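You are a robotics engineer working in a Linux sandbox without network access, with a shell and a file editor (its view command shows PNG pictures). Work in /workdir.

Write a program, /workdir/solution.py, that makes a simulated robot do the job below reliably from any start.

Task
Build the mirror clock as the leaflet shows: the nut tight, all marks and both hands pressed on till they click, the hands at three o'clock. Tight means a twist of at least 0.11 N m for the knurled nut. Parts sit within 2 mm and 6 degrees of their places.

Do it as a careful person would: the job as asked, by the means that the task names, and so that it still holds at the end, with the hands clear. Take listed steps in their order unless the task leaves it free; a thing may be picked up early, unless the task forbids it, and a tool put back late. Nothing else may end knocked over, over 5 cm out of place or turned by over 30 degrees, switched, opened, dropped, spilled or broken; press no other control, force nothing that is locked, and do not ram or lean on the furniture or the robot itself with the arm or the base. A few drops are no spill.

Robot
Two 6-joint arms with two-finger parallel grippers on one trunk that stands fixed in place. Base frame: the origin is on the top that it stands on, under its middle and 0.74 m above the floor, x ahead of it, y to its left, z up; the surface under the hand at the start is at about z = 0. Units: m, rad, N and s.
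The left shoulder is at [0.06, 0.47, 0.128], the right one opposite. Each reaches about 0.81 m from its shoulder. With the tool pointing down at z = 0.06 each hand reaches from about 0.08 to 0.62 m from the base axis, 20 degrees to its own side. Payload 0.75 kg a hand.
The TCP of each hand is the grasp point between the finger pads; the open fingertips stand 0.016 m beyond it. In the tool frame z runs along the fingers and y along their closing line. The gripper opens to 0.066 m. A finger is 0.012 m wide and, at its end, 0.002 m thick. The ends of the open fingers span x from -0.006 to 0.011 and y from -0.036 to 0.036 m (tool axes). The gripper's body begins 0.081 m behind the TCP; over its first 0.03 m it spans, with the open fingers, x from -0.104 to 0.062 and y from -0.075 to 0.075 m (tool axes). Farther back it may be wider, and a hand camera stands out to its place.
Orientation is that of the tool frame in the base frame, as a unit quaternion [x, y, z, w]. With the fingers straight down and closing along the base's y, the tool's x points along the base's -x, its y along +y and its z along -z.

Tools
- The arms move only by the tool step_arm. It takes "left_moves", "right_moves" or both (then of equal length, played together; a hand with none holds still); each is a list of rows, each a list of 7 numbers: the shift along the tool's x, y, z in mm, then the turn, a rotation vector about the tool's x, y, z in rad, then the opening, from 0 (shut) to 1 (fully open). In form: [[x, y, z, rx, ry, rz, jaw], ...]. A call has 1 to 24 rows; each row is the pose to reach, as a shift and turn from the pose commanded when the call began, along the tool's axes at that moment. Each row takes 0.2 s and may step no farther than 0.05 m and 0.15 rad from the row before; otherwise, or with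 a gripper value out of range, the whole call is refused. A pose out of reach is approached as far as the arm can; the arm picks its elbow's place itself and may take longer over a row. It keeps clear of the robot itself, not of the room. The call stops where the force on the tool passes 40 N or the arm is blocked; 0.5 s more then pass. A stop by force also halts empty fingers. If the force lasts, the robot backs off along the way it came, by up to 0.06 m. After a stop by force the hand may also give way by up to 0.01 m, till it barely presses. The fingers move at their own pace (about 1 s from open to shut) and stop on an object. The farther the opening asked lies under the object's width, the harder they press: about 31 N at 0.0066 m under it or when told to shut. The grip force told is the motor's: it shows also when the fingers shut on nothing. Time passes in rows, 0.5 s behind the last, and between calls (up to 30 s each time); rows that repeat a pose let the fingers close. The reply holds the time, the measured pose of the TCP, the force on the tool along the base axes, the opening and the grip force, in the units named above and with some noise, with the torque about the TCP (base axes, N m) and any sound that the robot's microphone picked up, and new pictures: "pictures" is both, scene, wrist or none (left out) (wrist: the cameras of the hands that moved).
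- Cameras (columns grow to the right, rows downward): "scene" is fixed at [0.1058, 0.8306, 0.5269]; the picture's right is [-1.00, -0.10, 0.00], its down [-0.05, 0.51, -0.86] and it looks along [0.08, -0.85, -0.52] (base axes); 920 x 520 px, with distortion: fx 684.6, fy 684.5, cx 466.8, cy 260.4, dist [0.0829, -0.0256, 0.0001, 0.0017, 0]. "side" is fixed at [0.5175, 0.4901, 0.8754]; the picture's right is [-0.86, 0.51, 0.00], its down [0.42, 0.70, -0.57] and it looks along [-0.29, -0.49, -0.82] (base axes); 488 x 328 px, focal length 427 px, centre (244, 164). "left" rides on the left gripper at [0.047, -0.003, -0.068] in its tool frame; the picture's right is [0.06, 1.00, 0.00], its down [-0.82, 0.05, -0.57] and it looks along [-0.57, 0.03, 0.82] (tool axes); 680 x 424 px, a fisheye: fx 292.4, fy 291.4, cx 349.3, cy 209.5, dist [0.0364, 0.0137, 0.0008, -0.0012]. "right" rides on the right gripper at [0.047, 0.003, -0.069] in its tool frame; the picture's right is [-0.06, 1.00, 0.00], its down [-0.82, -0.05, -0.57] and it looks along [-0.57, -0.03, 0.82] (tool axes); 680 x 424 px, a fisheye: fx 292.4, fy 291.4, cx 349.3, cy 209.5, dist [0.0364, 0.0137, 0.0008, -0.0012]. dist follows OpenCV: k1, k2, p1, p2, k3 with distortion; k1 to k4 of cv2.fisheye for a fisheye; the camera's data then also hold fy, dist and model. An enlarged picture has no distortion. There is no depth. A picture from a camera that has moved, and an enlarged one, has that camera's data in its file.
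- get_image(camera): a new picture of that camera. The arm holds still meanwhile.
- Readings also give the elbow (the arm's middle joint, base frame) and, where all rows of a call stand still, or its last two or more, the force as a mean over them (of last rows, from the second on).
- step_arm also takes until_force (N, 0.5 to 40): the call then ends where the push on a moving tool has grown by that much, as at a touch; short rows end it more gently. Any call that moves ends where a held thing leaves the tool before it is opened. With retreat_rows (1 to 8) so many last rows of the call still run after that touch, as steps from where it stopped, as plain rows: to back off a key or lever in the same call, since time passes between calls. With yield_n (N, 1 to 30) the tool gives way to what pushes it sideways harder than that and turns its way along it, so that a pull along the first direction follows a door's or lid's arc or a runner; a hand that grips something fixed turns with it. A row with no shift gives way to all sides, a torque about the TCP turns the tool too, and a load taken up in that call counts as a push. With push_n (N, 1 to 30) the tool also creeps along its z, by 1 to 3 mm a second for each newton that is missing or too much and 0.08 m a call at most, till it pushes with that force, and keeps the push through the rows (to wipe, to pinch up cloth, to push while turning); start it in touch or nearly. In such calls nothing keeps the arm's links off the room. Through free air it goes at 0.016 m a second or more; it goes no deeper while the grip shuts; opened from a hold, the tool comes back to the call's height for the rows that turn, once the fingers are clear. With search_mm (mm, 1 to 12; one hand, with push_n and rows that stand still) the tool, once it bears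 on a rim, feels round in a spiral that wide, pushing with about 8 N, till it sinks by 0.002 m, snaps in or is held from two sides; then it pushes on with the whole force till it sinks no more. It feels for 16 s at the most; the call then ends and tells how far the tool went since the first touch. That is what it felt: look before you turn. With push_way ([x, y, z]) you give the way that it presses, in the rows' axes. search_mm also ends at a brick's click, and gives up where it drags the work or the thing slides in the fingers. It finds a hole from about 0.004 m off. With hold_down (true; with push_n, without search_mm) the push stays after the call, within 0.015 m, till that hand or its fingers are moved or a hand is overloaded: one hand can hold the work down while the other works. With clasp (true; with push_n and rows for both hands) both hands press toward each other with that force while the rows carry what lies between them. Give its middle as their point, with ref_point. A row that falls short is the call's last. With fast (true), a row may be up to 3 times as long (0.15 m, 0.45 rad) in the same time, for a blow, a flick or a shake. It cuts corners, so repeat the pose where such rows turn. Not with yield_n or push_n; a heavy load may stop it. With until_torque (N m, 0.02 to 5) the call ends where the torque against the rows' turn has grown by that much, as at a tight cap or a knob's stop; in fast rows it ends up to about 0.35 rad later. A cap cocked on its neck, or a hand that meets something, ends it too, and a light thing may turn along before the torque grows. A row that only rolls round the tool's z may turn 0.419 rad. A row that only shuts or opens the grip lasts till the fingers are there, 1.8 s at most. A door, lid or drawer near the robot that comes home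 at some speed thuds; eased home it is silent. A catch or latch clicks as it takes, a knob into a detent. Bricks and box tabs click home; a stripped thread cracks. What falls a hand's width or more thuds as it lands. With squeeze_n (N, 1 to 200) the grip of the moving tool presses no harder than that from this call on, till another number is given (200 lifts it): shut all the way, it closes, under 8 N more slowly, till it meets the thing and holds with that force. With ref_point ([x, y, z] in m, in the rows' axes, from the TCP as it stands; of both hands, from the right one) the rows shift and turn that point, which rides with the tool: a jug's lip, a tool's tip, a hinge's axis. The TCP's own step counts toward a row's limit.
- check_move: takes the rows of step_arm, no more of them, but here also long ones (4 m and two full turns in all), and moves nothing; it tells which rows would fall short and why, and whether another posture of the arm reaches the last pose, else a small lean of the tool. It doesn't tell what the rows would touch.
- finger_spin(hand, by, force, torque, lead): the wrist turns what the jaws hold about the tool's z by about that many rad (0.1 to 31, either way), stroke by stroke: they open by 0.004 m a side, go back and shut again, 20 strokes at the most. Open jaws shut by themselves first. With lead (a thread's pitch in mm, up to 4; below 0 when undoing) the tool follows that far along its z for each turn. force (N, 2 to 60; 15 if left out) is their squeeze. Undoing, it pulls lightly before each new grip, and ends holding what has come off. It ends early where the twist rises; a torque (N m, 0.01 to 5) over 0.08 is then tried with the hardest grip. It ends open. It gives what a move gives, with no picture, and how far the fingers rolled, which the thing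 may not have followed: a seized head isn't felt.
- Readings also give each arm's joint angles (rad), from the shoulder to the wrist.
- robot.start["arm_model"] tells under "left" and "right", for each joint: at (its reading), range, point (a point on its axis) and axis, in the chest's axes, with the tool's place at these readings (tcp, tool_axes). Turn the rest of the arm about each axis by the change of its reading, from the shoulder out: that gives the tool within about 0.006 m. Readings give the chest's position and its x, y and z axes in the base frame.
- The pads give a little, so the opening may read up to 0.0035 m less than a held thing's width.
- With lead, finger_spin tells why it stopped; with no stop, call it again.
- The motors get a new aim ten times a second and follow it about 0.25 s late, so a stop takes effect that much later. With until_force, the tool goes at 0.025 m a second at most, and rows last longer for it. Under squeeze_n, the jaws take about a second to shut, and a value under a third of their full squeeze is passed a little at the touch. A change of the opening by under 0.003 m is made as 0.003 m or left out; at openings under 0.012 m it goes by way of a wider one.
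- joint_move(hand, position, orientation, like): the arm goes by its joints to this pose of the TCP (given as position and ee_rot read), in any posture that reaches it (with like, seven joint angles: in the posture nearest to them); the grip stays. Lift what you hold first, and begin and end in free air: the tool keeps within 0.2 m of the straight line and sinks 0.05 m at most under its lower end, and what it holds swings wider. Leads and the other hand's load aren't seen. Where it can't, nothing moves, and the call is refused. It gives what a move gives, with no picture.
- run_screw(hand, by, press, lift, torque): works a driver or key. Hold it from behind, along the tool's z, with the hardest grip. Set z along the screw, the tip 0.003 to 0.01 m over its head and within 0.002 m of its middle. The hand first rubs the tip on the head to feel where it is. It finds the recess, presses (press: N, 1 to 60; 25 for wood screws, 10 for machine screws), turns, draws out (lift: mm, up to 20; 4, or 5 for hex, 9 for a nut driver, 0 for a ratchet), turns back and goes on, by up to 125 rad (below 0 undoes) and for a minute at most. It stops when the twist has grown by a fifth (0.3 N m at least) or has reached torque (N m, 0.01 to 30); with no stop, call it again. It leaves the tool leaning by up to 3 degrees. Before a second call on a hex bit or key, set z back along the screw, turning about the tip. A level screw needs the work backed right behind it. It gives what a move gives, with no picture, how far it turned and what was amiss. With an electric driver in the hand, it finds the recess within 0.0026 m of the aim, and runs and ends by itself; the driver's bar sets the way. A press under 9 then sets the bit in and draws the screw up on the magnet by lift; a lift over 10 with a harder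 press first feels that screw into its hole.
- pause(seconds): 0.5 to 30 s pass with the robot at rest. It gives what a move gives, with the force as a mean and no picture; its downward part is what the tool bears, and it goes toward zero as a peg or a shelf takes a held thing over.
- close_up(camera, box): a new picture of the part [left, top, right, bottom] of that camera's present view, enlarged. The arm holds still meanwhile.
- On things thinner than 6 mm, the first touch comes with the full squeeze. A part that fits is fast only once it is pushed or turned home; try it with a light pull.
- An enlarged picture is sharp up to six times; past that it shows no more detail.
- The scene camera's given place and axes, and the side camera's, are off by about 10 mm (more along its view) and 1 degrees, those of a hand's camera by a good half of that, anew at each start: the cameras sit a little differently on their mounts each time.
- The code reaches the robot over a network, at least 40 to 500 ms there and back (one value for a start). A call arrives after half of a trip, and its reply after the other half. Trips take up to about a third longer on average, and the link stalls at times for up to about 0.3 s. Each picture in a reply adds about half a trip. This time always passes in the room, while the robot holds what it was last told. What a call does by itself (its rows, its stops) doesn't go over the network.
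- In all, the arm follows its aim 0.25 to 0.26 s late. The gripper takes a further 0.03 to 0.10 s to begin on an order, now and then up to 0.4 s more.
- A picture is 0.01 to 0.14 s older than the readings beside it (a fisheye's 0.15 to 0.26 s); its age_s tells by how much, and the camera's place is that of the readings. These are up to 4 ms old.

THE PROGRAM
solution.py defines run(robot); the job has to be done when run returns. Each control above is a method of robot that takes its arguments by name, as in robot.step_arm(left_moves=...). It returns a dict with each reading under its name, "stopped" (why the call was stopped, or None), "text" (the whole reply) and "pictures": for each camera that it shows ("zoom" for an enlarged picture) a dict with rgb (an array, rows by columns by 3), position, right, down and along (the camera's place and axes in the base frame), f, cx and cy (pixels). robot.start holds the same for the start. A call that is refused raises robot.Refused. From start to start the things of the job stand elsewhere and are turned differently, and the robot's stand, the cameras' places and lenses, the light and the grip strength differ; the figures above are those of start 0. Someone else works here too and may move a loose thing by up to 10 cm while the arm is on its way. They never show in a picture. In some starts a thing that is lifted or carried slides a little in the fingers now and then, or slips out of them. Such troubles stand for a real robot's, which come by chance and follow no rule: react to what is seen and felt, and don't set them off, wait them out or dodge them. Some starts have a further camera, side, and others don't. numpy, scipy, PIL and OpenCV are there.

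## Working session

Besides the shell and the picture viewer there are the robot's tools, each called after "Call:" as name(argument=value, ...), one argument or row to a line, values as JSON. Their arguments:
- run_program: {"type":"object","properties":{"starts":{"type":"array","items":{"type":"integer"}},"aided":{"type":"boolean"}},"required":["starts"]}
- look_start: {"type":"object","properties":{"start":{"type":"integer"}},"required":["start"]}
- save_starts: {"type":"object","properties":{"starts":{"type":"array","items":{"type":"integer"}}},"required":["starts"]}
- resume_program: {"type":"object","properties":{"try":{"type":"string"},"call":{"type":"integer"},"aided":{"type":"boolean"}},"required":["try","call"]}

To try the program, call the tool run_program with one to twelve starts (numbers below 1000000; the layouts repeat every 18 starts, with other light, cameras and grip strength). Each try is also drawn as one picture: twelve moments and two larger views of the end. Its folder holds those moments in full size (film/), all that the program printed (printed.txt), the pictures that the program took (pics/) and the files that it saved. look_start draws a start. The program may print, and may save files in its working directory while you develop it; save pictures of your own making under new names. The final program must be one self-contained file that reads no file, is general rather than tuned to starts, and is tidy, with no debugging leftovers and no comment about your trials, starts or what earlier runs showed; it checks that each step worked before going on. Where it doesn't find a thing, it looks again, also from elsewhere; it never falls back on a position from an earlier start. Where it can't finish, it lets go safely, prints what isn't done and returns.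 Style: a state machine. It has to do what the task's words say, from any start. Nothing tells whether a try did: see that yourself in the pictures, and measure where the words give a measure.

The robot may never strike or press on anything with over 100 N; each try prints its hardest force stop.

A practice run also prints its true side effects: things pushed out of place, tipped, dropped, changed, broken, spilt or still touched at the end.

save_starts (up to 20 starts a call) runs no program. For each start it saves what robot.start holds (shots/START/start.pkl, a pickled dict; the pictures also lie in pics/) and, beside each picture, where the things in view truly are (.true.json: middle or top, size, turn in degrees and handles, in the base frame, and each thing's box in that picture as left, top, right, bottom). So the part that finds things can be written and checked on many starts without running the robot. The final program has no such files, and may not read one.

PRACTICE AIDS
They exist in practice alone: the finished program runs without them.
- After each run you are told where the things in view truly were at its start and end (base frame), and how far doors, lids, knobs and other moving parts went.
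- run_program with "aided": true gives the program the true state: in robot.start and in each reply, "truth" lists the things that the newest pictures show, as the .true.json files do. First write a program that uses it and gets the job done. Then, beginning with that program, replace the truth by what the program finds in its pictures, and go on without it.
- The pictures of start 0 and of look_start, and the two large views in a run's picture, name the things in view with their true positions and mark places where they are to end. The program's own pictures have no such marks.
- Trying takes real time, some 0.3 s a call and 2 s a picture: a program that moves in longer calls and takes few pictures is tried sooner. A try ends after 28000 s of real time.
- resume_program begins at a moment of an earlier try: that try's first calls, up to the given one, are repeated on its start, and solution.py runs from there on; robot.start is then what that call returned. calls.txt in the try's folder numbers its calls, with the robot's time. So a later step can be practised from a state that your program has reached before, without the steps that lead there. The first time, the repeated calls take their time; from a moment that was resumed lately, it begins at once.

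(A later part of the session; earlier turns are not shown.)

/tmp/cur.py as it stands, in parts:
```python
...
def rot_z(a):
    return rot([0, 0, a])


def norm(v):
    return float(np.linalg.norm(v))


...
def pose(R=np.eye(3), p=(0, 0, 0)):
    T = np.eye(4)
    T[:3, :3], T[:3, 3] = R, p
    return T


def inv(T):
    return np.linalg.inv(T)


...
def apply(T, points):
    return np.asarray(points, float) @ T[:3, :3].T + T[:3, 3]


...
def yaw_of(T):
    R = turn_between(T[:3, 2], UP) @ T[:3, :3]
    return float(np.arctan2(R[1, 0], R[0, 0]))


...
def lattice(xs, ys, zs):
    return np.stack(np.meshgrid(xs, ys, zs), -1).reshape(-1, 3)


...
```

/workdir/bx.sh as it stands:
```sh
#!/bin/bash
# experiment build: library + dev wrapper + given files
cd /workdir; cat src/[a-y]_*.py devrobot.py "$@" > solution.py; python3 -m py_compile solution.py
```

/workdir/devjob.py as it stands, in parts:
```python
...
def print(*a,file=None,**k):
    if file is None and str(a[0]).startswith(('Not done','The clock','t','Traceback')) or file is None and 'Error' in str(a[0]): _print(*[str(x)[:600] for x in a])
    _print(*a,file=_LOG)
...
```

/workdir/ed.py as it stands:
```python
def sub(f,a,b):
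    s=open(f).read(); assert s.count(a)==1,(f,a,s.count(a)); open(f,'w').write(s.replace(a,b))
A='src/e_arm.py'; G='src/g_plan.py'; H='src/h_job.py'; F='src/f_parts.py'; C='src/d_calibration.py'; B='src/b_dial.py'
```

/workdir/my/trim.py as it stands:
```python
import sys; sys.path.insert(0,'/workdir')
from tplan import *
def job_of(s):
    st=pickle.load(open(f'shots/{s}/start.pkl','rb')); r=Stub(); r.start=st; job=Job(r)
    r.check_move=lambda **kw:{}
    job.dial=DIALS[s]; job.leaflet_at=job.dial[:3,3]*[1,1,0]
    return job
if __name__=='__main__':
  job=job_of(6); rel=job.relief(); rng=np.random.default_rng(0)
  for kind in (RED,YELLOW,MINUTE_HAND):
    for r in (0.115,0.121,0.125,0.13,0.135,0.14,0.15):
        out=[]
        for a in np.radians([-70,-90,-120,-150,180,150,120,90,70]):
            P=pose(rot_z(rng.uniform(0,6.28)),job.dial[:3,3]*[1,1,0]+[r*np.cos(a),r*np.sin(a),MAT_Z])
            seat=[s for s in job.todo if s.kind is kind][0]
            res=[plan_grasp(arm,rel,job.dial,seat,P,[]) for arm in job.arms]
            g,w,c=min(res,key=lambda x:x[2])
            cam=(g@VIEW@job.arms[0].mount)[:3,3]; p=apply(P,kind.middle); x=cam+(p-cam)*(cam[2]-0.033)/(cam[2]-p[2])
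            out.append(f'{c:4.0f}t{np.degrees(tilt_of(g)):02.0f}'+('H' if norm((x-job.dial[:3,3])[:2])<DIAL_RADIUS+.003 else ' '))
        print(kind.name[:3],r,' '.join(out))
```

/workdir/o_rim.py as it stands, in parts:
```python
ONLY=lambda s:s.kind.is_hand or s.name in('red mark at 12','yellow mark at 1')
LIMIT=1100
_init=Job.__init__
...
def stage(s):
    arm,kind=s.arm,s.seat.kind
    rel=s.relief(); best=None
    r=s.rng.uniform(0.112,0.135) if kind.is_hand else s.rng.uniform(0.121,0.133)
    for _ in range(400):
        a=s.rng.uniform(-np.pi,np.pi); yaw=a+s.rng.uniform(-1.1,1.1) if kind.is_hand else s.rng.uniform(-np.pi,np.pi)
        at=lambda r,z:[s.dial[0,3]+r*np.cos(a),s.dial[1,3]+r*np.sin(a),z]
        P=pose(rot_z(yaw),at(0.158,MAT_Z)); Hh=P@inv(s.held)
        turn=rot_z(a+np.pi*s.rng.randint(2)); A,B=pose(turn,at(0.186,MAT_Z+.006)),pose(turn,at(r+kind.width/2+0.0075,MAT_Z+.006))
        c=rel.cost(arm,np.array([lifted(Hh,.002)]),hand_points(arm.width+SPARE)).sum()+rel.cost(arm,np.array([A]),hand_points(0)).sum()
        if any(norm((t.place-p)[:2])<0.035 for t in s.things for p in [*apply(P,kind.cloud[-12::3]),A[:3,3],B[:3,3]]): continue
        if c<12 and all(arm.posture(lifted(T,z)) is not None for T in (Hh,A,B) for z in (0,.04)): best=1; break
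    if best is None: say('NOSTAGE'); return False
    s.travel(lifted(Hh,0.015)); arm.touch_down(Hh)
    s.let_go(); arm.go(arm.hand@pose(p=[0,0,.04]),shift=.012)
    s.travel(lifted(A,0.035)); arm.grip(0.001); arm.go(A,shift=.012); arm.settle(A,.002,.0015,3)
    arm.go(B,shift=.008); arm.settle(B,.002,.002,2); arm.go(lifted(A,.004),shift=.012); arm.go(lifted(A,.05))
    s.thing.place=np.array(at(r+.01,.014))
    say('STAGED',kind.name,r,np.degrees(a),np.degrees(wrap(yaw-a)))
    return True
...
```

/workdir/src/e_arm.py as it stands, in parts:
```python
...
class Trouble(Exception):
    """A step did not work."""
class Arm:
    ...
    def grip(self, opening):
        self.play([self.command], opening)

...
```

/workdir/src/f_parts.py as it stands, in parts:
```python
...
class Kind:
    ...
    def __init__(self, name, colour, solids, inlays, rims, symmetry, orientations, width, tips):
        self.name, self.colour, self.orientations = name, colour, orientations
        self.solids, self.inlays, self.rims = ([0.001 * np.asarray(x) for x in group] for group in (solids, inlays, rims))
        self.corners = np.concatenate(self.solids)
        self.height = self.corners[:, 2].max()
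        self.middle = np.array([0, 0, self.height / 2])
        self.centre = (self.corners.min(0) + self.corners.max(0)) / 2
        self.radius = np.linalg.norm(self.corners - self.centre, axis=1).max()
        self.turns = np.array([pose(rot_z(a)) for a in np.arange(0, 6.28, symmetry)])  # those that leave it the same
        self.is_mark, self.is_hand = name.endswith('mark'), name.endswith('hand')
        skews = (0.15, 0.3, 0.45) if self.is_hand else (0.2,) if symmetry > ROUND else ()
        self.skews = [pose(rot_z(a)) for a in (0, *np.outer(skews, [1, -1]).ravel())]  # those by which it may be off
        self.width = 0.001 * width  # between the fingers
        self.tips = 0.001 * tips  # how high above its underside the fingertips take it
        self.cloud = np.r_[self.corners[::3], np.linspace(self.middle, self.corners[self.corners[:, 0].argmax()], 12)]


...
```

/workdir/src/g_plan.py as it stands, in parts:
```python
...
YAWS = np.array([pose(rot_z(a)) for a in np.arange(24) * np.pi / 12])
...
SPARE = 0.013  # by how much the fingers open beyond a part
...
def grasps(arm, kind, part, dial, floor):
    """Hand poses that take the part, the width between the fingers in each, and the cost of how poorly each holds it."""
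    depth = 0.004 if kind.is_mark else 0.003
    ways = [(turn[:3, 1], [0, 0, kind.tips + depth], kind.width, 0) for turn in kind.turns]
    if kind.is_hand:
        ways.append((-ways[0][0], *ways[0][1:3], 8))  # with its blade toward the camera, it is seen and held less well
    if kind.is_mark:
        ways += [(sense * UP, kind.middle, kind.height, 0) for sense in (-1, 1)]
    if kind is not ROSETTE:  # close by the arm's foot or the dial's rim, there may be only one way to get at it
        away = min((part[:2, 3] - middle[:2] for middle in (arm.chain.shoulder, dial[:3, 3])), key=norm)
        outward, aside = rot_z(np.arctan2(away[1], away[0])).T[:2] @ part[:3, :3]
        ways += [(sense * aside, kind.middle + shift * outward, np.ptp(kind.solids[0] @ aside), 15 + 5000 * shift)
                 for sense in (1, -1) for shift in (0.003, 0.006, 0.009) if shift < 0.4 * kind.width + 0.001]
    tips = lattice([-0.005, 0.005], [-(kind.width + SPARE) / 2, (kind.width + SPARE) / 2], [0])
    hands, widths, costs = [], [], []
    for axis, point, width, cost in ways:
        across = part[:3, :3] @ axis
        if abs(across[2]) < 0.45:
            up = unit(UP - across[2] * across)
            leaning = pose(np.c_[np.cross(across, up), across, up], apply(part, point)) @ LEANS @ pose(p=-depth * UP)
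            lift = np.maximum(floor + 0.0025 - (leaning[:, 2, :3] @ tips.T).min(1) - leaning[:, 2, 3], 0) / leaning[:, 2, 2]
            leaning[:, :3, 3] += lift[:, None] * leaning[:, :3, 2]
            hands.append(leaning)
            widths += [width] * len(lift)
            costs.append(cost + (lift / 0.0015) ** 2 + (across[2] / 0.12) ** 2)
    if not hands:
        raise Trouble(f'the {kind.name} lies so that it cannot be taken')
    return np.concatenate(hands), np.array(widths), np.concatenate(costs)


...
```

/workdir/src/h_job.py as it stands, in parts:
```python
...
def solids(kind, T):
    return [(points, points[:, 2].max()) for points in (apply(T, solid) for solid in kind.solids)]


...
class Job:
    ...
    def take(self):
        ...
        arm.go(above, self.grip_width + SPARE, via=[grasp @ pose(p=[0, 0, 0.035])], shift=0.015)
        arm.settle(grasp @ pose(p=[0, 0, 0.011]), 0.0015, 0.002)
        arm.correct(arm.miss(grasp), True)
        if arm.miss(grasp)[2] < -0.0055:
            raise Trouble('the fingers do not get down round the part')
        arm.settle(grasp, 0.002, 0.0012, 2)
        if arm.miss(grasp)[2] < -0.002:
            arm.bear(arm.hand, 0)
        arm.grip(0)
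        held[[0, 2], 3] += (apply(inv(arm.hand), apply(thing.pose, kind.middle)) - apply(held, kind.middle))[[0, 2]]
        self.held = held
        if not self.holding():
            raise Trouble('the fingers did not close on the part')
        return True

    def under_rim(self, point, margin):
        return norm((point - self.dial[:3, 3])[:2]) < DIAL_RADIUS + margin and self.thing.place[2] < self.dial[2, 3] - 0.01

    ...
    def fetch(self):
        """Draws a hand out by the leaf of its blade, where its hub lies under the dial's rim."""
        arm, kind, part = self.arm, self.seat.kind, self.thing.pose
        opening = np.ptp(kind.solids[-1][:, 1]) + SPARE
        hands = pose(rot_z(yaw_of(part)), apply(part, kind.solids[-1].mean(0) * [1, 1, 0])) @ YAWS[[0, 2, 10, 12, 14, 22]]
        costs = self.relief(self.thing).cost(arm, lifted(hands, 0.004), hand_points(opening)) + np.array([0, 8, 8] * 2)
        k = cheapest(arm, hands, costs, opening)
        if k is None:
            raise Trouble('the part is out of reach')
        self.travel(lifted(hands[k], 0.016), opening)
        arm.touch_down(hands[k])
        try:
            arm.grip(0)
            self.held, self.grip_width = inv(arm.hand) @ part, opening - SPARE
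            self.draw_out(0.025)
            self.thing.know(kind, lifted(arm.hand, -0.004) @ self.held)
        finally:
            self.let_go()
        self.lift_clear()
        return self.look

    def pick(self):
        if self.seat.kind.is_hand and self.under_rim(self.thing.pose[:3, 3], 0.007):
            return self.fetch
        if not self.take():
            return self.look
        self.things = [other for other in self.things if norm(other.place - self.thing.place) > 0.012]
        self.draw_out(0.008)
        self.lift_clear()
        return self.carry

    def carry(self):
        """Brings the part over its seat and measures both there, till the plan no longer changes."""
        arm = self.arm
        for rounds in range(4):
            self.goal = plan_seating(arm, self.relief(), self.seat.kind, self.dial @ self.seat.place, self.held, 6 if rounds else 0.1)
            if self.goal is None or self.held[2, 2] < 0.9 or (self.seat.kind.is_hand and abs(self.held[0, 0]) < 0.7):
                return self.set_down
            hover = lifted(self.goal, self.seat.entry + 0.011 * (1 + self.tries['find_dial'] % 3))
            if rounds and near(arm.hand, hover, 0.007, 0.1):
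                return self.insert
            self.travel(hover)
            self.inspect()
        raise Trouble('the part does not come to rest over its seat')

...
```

```bash
cd /workdir && awk '/STAGED red/{f=1} f' runs/040_start41/log.txt | grep -v '^  \[' | grep -v "bear [1349]\|^dial\|^glance\|settled\|^seating" | head -60 | cut -c1-170
```

```text
STAGED red mark 0.1261 -54.0266 -177.3975
NEAR 1
== choose r red mark at 12 t151 call90 w425
  grasp l c97.8 [382.7, -63.8, 14.2] t17.2 y90.0 head2.60 w0.02 held [3.5, 0.0, -7.5] t17.2 y-90.0
  grasp r c37.5 [383.8, -64.1, 10.2] t17.2 y125.2 head1.29 w0.02789039236995658 held [0.5, -0.0, -4.5] t17.2 y-125.2
== look r red mark at 12 t151 call90 w425 at [382.7, -62.6, 14.0]
recognise red mark s0.82 [379.1, -62.0, 6.8] t0.3 y40.4
== pick r red mark at 12 t155 call94 w441
  grasp r c37.1 [380.1, -63.4, 11.0] t17.2 y124.0 head1.26 w0.022138825589967347 held [0.5, 0.0, -4.5] t17.5 y-83.6
drawn [386.1, -71.7, 9.6] t17.4 y124.2
== carry r red mark at 12 t166 call100 w474
measure red mark s0.78 [407.4, 42.9, 53.8] t1.5 y-50.7 guess-off [-0.2, 0.3, 1.5, -23.1, 21.4, -104.4]
held [0.6, 0.2, -1.5] t18.9 y-89.8
measure red mark s0.79 [404.5, 40.8, 42.0] t0.9 y-46.5 guess-off [0.3, 0.0, 0.3, 1.6, -15.5, -22.8]
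held [0.7, -0.0, -1.3] t18.8 y-90.9
== insert r red mark at 12 t173 call108 w511
!! insert Trouble('the part does not go in')
red mark at 12, insert: the part does not go in
== recover r red mark at 12 t208 call127 w649
== carry r red mark at 12 t210 call128 w656
measure red mark s0.79 [401.8, 43.8, 45.5] t0.6 y-43.5 guess-off [0.0, 0.2, -0.2, -2.1, 2.4, 16.7]
held [0.8, -0.1, -1.6] t18.9 y-90.0
== insert r red mark at 12 t210 call132 w668
!! insert Trouble('the part does not go in')
red mark at 12, insert: the part does not go in
== recover r red mark at 12 t244 call150 w798
== carry r red mark at 12 t245 call151 w802
measure red mark s0.79 [402.7, 42.5, 45.8] t0.6 y-44.5 guess-off [0.1, -0.1, 0.1, -0.5, -4.3, -0.4]
held [0.7, -0.1, -1.5] t19.0 y-90.0
== insert r red mark at 12 t247 call155 w812
   bear 6 off [-3.5, 2.2, 5.4, 5.1, 9.8, -0.5]
   bear 0 off [0.2, -0.1, -0.0, -0.2, -0.1, 1.8]
== press r red mark at 12 t285 call177 w968
   bear 22 off [-1.5, -1.4, 3.9, 12.7, 33.7, -15.1]
   bear 25 off [-1.5, -1.4, 3.9, 14.2, 36.5, -17.2]
   bear 28 off [-1.8, -1.7, 3.9, 14.8, 41.4, -19.1]
   bear 0 off [2.4, -2.6, 5.1, -2.9, 6.4, -6.1]
== check r red mark at 12 t304 call191 w1057
measure red mark s0.48 [403.5, 41.3, 34.8] t1.8 y43.3 guess-off [-0.0, -0.4, 4.4, -27.8, -0.9, -36.8]
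seated None
measure red mark s0.39 [403.8, 42.8, 35.5] t1.0 y46.5 guess-off [0.1, 0.1, 4.2, 16.3, -11.1, 19.4]
seated None
measure red mark s0.49 [404.0, 41.7, 32.8] t1.3 y45.9 guess-off [0.1, 0.2, 2.7, 28.5, -1.9, 12.3]
seated None
measure red mark s0.75 [403.9, 41.9, 36.5] t1.6 y45.1 guess-off [0.2, -0.2, 6.2, 33.3, 13.8, -0.2]
seated [0.2, -0.2, 6.2] t2.1 y-0.0

== pick r red mark at 12 t328 call208 w1169
  grasp r c3.9 [405.3, 43.0, 44.8] t23.0 y44.8 head-0.20 w0.02 held [-4.9, 0.0, -7.0] t23.9 y-0.0
measure red mark s0.53 [406.1, 44.7, 30.0] t0.9 y45.7 guess-off [3.6, 0.3, -6.5, -11.2, -5.1, 10.5]
  grasp r c3.9 [407.3, 45.9, 38.3] t22.9 y45.6 head-0.18 w0.02 held [-4.8, -0.0, -7.0] t23.6 y-0.0
drawn [407.2, 44.6, 38.5] t22.6 y45.5
== carry r red mark at 12 t347 call219 w1248
measure red mark s0.82 [399.7, 36.7, 54.9] t2.4 y44.5 guess-off [-6.7, 0.1, 10.6, 31.8, -37.4, -11.1]
held [-5.9, 0.1, 4.8] t21.5 y-1.0
measure red mark s0.83 [403.6, 41.0, 50.3] t0.9 y46.1 guess-off [-0.1, 0.3, -0.0, 14.3, 3.3, 16.6]
held [-6.0, 0.4, 4.8] t21.7 y-0.2
== insert r red mark at 12 t352 call227 w1293
!! insert Trouble('the part does not go in')
red mark at 12, insert: the part does not go in
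```

```bash
cd /workdir && cat > my/depth.py <<'E'
import re,glob
import numpy as np
rows=[]
for f in sorted(glob.glob('runs/019_start*/log.txt')+glob.glob('runs/02[35]_start*/log.txt')+glob.glob('runs/040_start*/log.txt')):
    B=open(f).read().split('\n== ')
    for i,b in enumerate(B):
        if b.startswith('insert') and 'mark' in b[:25]:
            h=re.findall(r'\nheld \[([-\d.]+), ([-\d.]+), ([-\d.]+)\] t([\d.]+)',B[i-1])
            if not h: continue
            x,y,z,t=map(float,h[-1]); t=np.radians(t)
            low=-z*np.cos(t)+abs(x)*np.sin(t)*(abs(x)<8*np.tan(t)+2)-6*np.sin(t)
            rows.append((low,'not go in' in b,b.count('bear 1 '),f[5:-8],(x,z,round(np.degrees(t)))))
rows.sort()
print(len(rows))
for r in rows[:22]: print(round(r[0],1),*r[1:])
print('fails above:',[(round(r[0],1),r[3]) for r in rows[22:] if r[1]])
E
python3 my/depth.py; awk '/STAGED hour/{f=1} f' runs/040_start47/log.txt | grep -v '^  \[' | awk '/minute/{f=1} f' | grep -E '^(==|!!|recog|measure|  grasp r)' | head -24 | cut -c1-150
cat > my/press2.py <<'E'
import re,glob
for f in sorted(glob.glob('runs/040_start*/log.txt')):
    L=open(f).read().split('\n== ')
    for i,b in enumerate(L):
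        if b.startswith('press') and 'minute' in b[:30]:
            be=re.findall(r'bear (\d+) off \[([-\d.]+), ([-\d.]+), ([-\d.]+)',b)
            y0=re.findall(r'seated .* y(.*)',L[i-1]); y1=re.findall(r'seated .* y(.*)',L[i+1]) if i+1<len(L) else ''
            print(f[5:-8],b[6],'first',be[0][1:3] if be else '', 'last',be[-2] if len(be)>1 else '','snap' in b,y0[-1:],y1[-1:])
E
python3 my/press2.py
```

```text
325
-6.8 True 5 040_start41 (-6.2, 4.9, 22)
-6.7 False 5 040_start41 (-6.1, 4.8, 22)
-6.7 True 5 040_start41 (-6.0, 4.8, 22)
-0.5 True 5 040_start41 (0.7, -1.3, 19)
-0.3 False 5 040_start41 (0.7, -1.5, 19)
-0.2 True 5 040_start41 (0.8, -1.6, 19)
1.7 True 5 040_start51 (2.1, -2.4, 10)
2.1 True 5 040_start43 (2.9, -3.7, 24)
2.2 False 4 040_start47 (1.9, -3.1, 12)
2.2 True 5 040_start51 (2.4, -2.6, 6)
2.2 False 5 040_start43 (2.8, -3.8, 24)
2.3 False 5 040_start51 (2.5, -2.6, 6)
2.4 True 5 040_start43 (2.8, -4.0, 24)
2.7 False 1 040_start48 (5.7, -3.3, 6)
2.9 False 0 040_start45 (7.0, -4.2, 12)
3.0 False 1 040_start36 (1.3, -3.5, 6)
3.1 False 0 040_start37 (-0.8, -4.9, 17)
3.6 False 0 019_start47 (-4.8, -5.7, 18)
3.6 False 0 040_start49 (4.4, -3.7, 0)
3.7 False 1 019_start44 (5.7, -6.3, 21)
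4.1 False 0 040_start45 (-1.2, -5.2, 12)
4.2 False 0 023_start56 (-4.1, -5.7, 13)
fails above: [(np.float64(7.0), '019_start45')]
== look r minute hand t506 call354 w1848 at [426.6, -330.5, 14.0]
recognise minute hand s0.93 [418.1, -299.3, 8.2] t0.1 y-78.5
== pick r minute hand t511 call358 w1863
  grasp r c66.7 [420.3, -304.0, 13.1] t28.6 y115.2 head1.58 w0.016085409350285285 held [2.2, 0.0, -6.7] t28.6 y166.3
measure minute hand s0.94 [418.1, -300.8, 7.7] t0.9 y-78.7 guess-off [1.5, -0.3, -0.5, -0.7, 15.0, -4.0]
  grasp r c68.5 [420.2, -305.3, 12.5] t34.4 y115.0 head1.58 w0.01608472439088891 held [1.4, -0.0, -6.8] t33.5 y166.3
== carry r minute hand t525 call367 w1895
== set_down r minute hand t525 call367 w1895
!! set_down Trouble('the right arm was stopped (stopped in row 5 (right hand): the held thing left the tool; the commanded pose is now the measured on
== recover r minute hand t527 call368 w1903
== choose r minute hand t539 call377 w1935
  grasp r c72.5 [376.1, -299.1, 11.0] t0.0 y0.0 head-0.50 w0.0165 held [0.0, 0.0, -3.5] t0.0 y0.0
== look r minute hand t539 call377 w1935 at [412.1, -299.1, 14.0]
recognise minute hand s0.95 [376.7, -295.3, 9.0] t0.2 y-2.2
== pick r minute hand t543 call381 w1947
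  grasp r c69.6 [376.8, -295.3, 12.5] t0.1 y-2.2 head-0.54 w0.0165 held [-0.0, 0.0, -3.5] t0.1 y-0.0
measure minute hand s0.98 [376.7, -295.0, 9.8] t1.0 y-2.2 guess-off [-0.1, 0.3, 0.8, 12.4, -17.4, -0.2]
  grasp r c68.2 [376.6, -295.0, 13.3] t0.6 y-2.2 head-0.54 w0.0165 held [0.1, 0.0, -3.5] t0.9 y-0.0
!! pick Trouble('the fingers do not get down round the part')
== recover r minute hand t554 call390 w1975
== choose r minute hand t564 call398 w2010
  grasp r c74.4 [375.7, -295.0, 14.3] t22.9 y-2.1 head-0.54 w0.0165 held [2.6, 0.0, -3.7] t23.8 y-0.0
== look r minute hand t564 call398 w2010 at [412.5, -296.4, 16.9]
recognise minute hand s0.94 [376.9, -295.4, 8.8] t0.2 y-2.2
040_start37 r first ('0.0', '-2.1') last ('14', '-0.1', '-2.0', '-1.3') True ['-1.2'] ['1.7']
040_start39 r first ('-0.7', '-1.5') last ('9', '-0.8', '-1.1', '-0.9') True ['-1.0'] ['0.7']
040_start43 r first ('-0.3', '-2.0') last ('14', '0.1', '-1.9', '-1.2') True ['0.2'] ['-0.3']
040_start45 l first ('-0.8', '1.6') last ('9', '-0.6', '1.0', '-1.1') True ['-1.0'] ['-0.3']
040_start46 r first ('-0.7', '-2.6') last ('18', '-0.6', '-2.3', '-0.9') True ['-1.1'] ['-0.7']
040_start48 r first ('-0.9', '-0.8') last ('9', '-1.2', '-0.7', '-0.9') True ['-1.3'] ['3.4']
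040_start51 r first ('-0.4', '-1.4') last ('9', '-0.3', '-0.9', '-1.0') True ['0.8'] ['0.9']
040_start53 r first ('-1.0', '-1.8') last ('9', '-0.8', '-1.5', '-0.9') True ['-0.3'] ['0.8']
```

```bash
cd /workdir
python3 - <<'E'
from ed import *
sub(G,'''        ways += [(sense * aside, kind.middle + shift * outward, np.ptp(kind.solids[0] @ aside), 15 + 5000 * shift)
''','''        point = kind.middle + part[2, 2] * (ways[0][1] - kind.middle)
        ways += [(sense * aside, point + shift * outward, np.ptp(kind.solids[0] @ aside), 15 + 5000 * shift)
''')
sub(H,'''            if self.goal is None or self.held[2, 2] < 0.9 or (self.seat.kind.is_hand and abs(self.held[0, 0]) < 0.7):
''','''            if self.goal is None or not self.held_well():
''')
sub(H,'''    def carry(self):
''','''    def held_well(self):
        """Whether the part can be seated as it is held: upright, a mark not by its foot, a hand with its blade in sight."""
        kind, tips = self.seat.kind, apply(inv(self.held), lattice([-0.006, 0.006], [0], [0]))
        return (self.held[2, 2] > 0.9 and not (kind.is_mark and tips[:, 2].min() < 0.0027)
                and not (kind.is_hand and abs(self.held[0, 0]) < 0.7))

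    def carry(self):
''')
sub(H,'''        opening = np.ptp(kind.solids[-1][:, 1]) + SPARE
        hands = pose(rot_z(yaw_of(part)), apply(part, kind.solids[-1].mean(0) * [1, 1, 0])) @ YAWS[[0, 2, 10, 12, 14, 22]]
''','''        opening = np.ptp(kind.solids[-1][:, 1]) + SPARE
        hands = pose(rot_z(yaw_of(part)), apply(part, kind.leaf)) @ YAWS[[0, 2, 10, 12, 14, 22]]
''')
sub(H,'''            arm.grip(0)
            self.held, self.grip_width = inv(arm.hand) @ part, opening - SPARE
''','''            arm.grip(0)
            if arm.width < 0.002:
                raise Trouble('the fingers did not close on the blade')
            self.held, self.grip_width = inv(arm.hand) @ part, opening - SPARE
''')
sub(H,'''        if self.seat.kind.is_hand and self.under_rim(self.thing.pose[:3, 3], 0.007):
            return self.fetch
''','''        kind, part = self.seat.kind, self.thing.pose
        if kind.is_hand and self.under_rim(part[:3, 3], 0.009) and not self.under_rim(apply(part, kind.leaf), 0.02):
            return self.fetch
''')
sub(F,'''        self.cloud = np.r_''','''        self.leaf = self.solids[-1].mean(0) * [1, 1, 0]  # of a hand: below the broad end of its blade
        self.cloud = np.r_''')
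sub('o_rim.py',"        if any(norm((t.place-p)","        if np.cos(a)<-0.45: continue\n        if any(norm((t.place-p)")
sub('o_rim.py',"s.rng.uniform(0.112,0.135) if kind.is_hand","s.rng.uniform(0.106,0.130) if kind.is_hand")
sub('o_rim.py',"LIMIT=1100","LIMIT=1300")
E
python3 my/trim.py | head -14; awk '/== fetch/{f=1;n=0} f{print; if(++n>16)f=0}' runs/040_start53/log.txt | cut -c1-110 | head -18; ./bx.sh devjob.py o_rim.py && echo ok
```

```text
red 0.115   88t11    87t11    89t17    87t11    87t11    88t11    90t11    91t17    91t17 
red 0.121   64t00    64t06    63t06    63t06    64t06    65t06    67t23    68t23    68t23 
red 0.125   49t00    34t11    34t11    34t11    35t11    35t11    52t17    53t23    52t17 
red 0.13   34t00    33t00     3t06    34t00    34t00    35t00    36t00    37t23    38t23 
red 0.135   32t11    31t11     3t00     3t00    32t11    34t00     4t00    37t23     8t23 
red 0.14    5t11     3t00     3t00     1t11     5t17    32t00     7t23    35t23    35t23 
red 0.15    1t00     2t17     0t00     1t00     1t00     3t00     4t23     5t23     7t23 
yel 0.115   86t11    86t11    86t11    86t11    87t11    87t11    88t11    98t11    98t11 
yel 0.121   64t00    63t06    63t00    63t06    64t06    65t06    70t23    70t23    70t23 
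yel 0.125   49t00    34t11    34t11    34t11    35t11    35t11    55t23    55t23    56t23 
yel 0.13    4t06     3t06     3t06     3t00     5t11     5t11    16t11    16t11    16t06 
yel 0.135    4t00     3t00     3t00     3t00     4t00     4t00     4t00     8t11    15t00 
yel 0.14    1t06     1t06     0t00     1t11     1t06     3t11     4t06     5t11     6t11 
yel 0.15    0t00     0t00     0t00     0t00     1t00     0t00     1t06     3t17     3t17 
== fetch l hour hand t419 call359 w1437
  [360 step_ l t422 w1444 n6]  [279.8 149.5  44.3] F [0.7, -1.5, 4.2] w 0.026 0.0  
  [361 step_ l t423 w1448 n2]  [279.  153.7  28.7] F [3.7, -5.4, 0.8] w 0.026 0.0  
  [362 step_ l t424 w1455 n2]  [279.4 151.9  28.4] F [-6.4, 7.4, 0.1] w 0.026 0.0  
   settled off [-1.5, 0.2, -0.2, -0.3, 2.9, -1.7]
  [363 step_ l t426 w1459 n3]  [279.2 153.2  25.3] F [0.5, -1.4, 2.2] w 0.026 0.1  
   bear 2.5 off [-1.7, 1.6, 0.8, 6.8, 3.9, -4.4]
  [364 step_ l t427 w1464 n3]  [278.9 153.9  23.9] F [-0.9, -1.2, 9.1] w 0.0258 0.0  
   bear 2.5 off [-2.1, 2.3, -0.6, 7.0, 6.7, -1.5]
  [365 step_ l t428 w1473 n3]  [279.  153.8  23.8] F [-0.9, -0.2, 10.8] w 0.0255 0.1  
   bear 2.5 off [-2.0, 2.2, -0.7, 7.0, 6.7, -1.5]
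  [366 step_ l t429 w1481 n1]  [280.9 153.2  23.7] F [-1.0, 2.3, 9.3] w 0.0115 31.2  
  [367 step_ l t431 w1494 n4]  [284.3 178.8  25.7] F [5.5, -8.5, -2.4] w 0.0115 31.3  
drawn [284.1, 183.6, 9.7] t0.1 y-97.2
  [368 step_ l t432 w1499 n3]  [284.8 178.4  25.6] F [3.8, -4.2, -1.2] w 0.0115 31.2  
   bear 0 off [0.6, -0.4, -0.1, -3.0, -2.7, 0.0]
  [369 step_ l t434 w1506 n1]  [285.9 178.1  25.7] F [1.0, 1.1, 0.5] w 0.0244 0.1  
== fetch r minute hand t566 call492 w2085
ok
```

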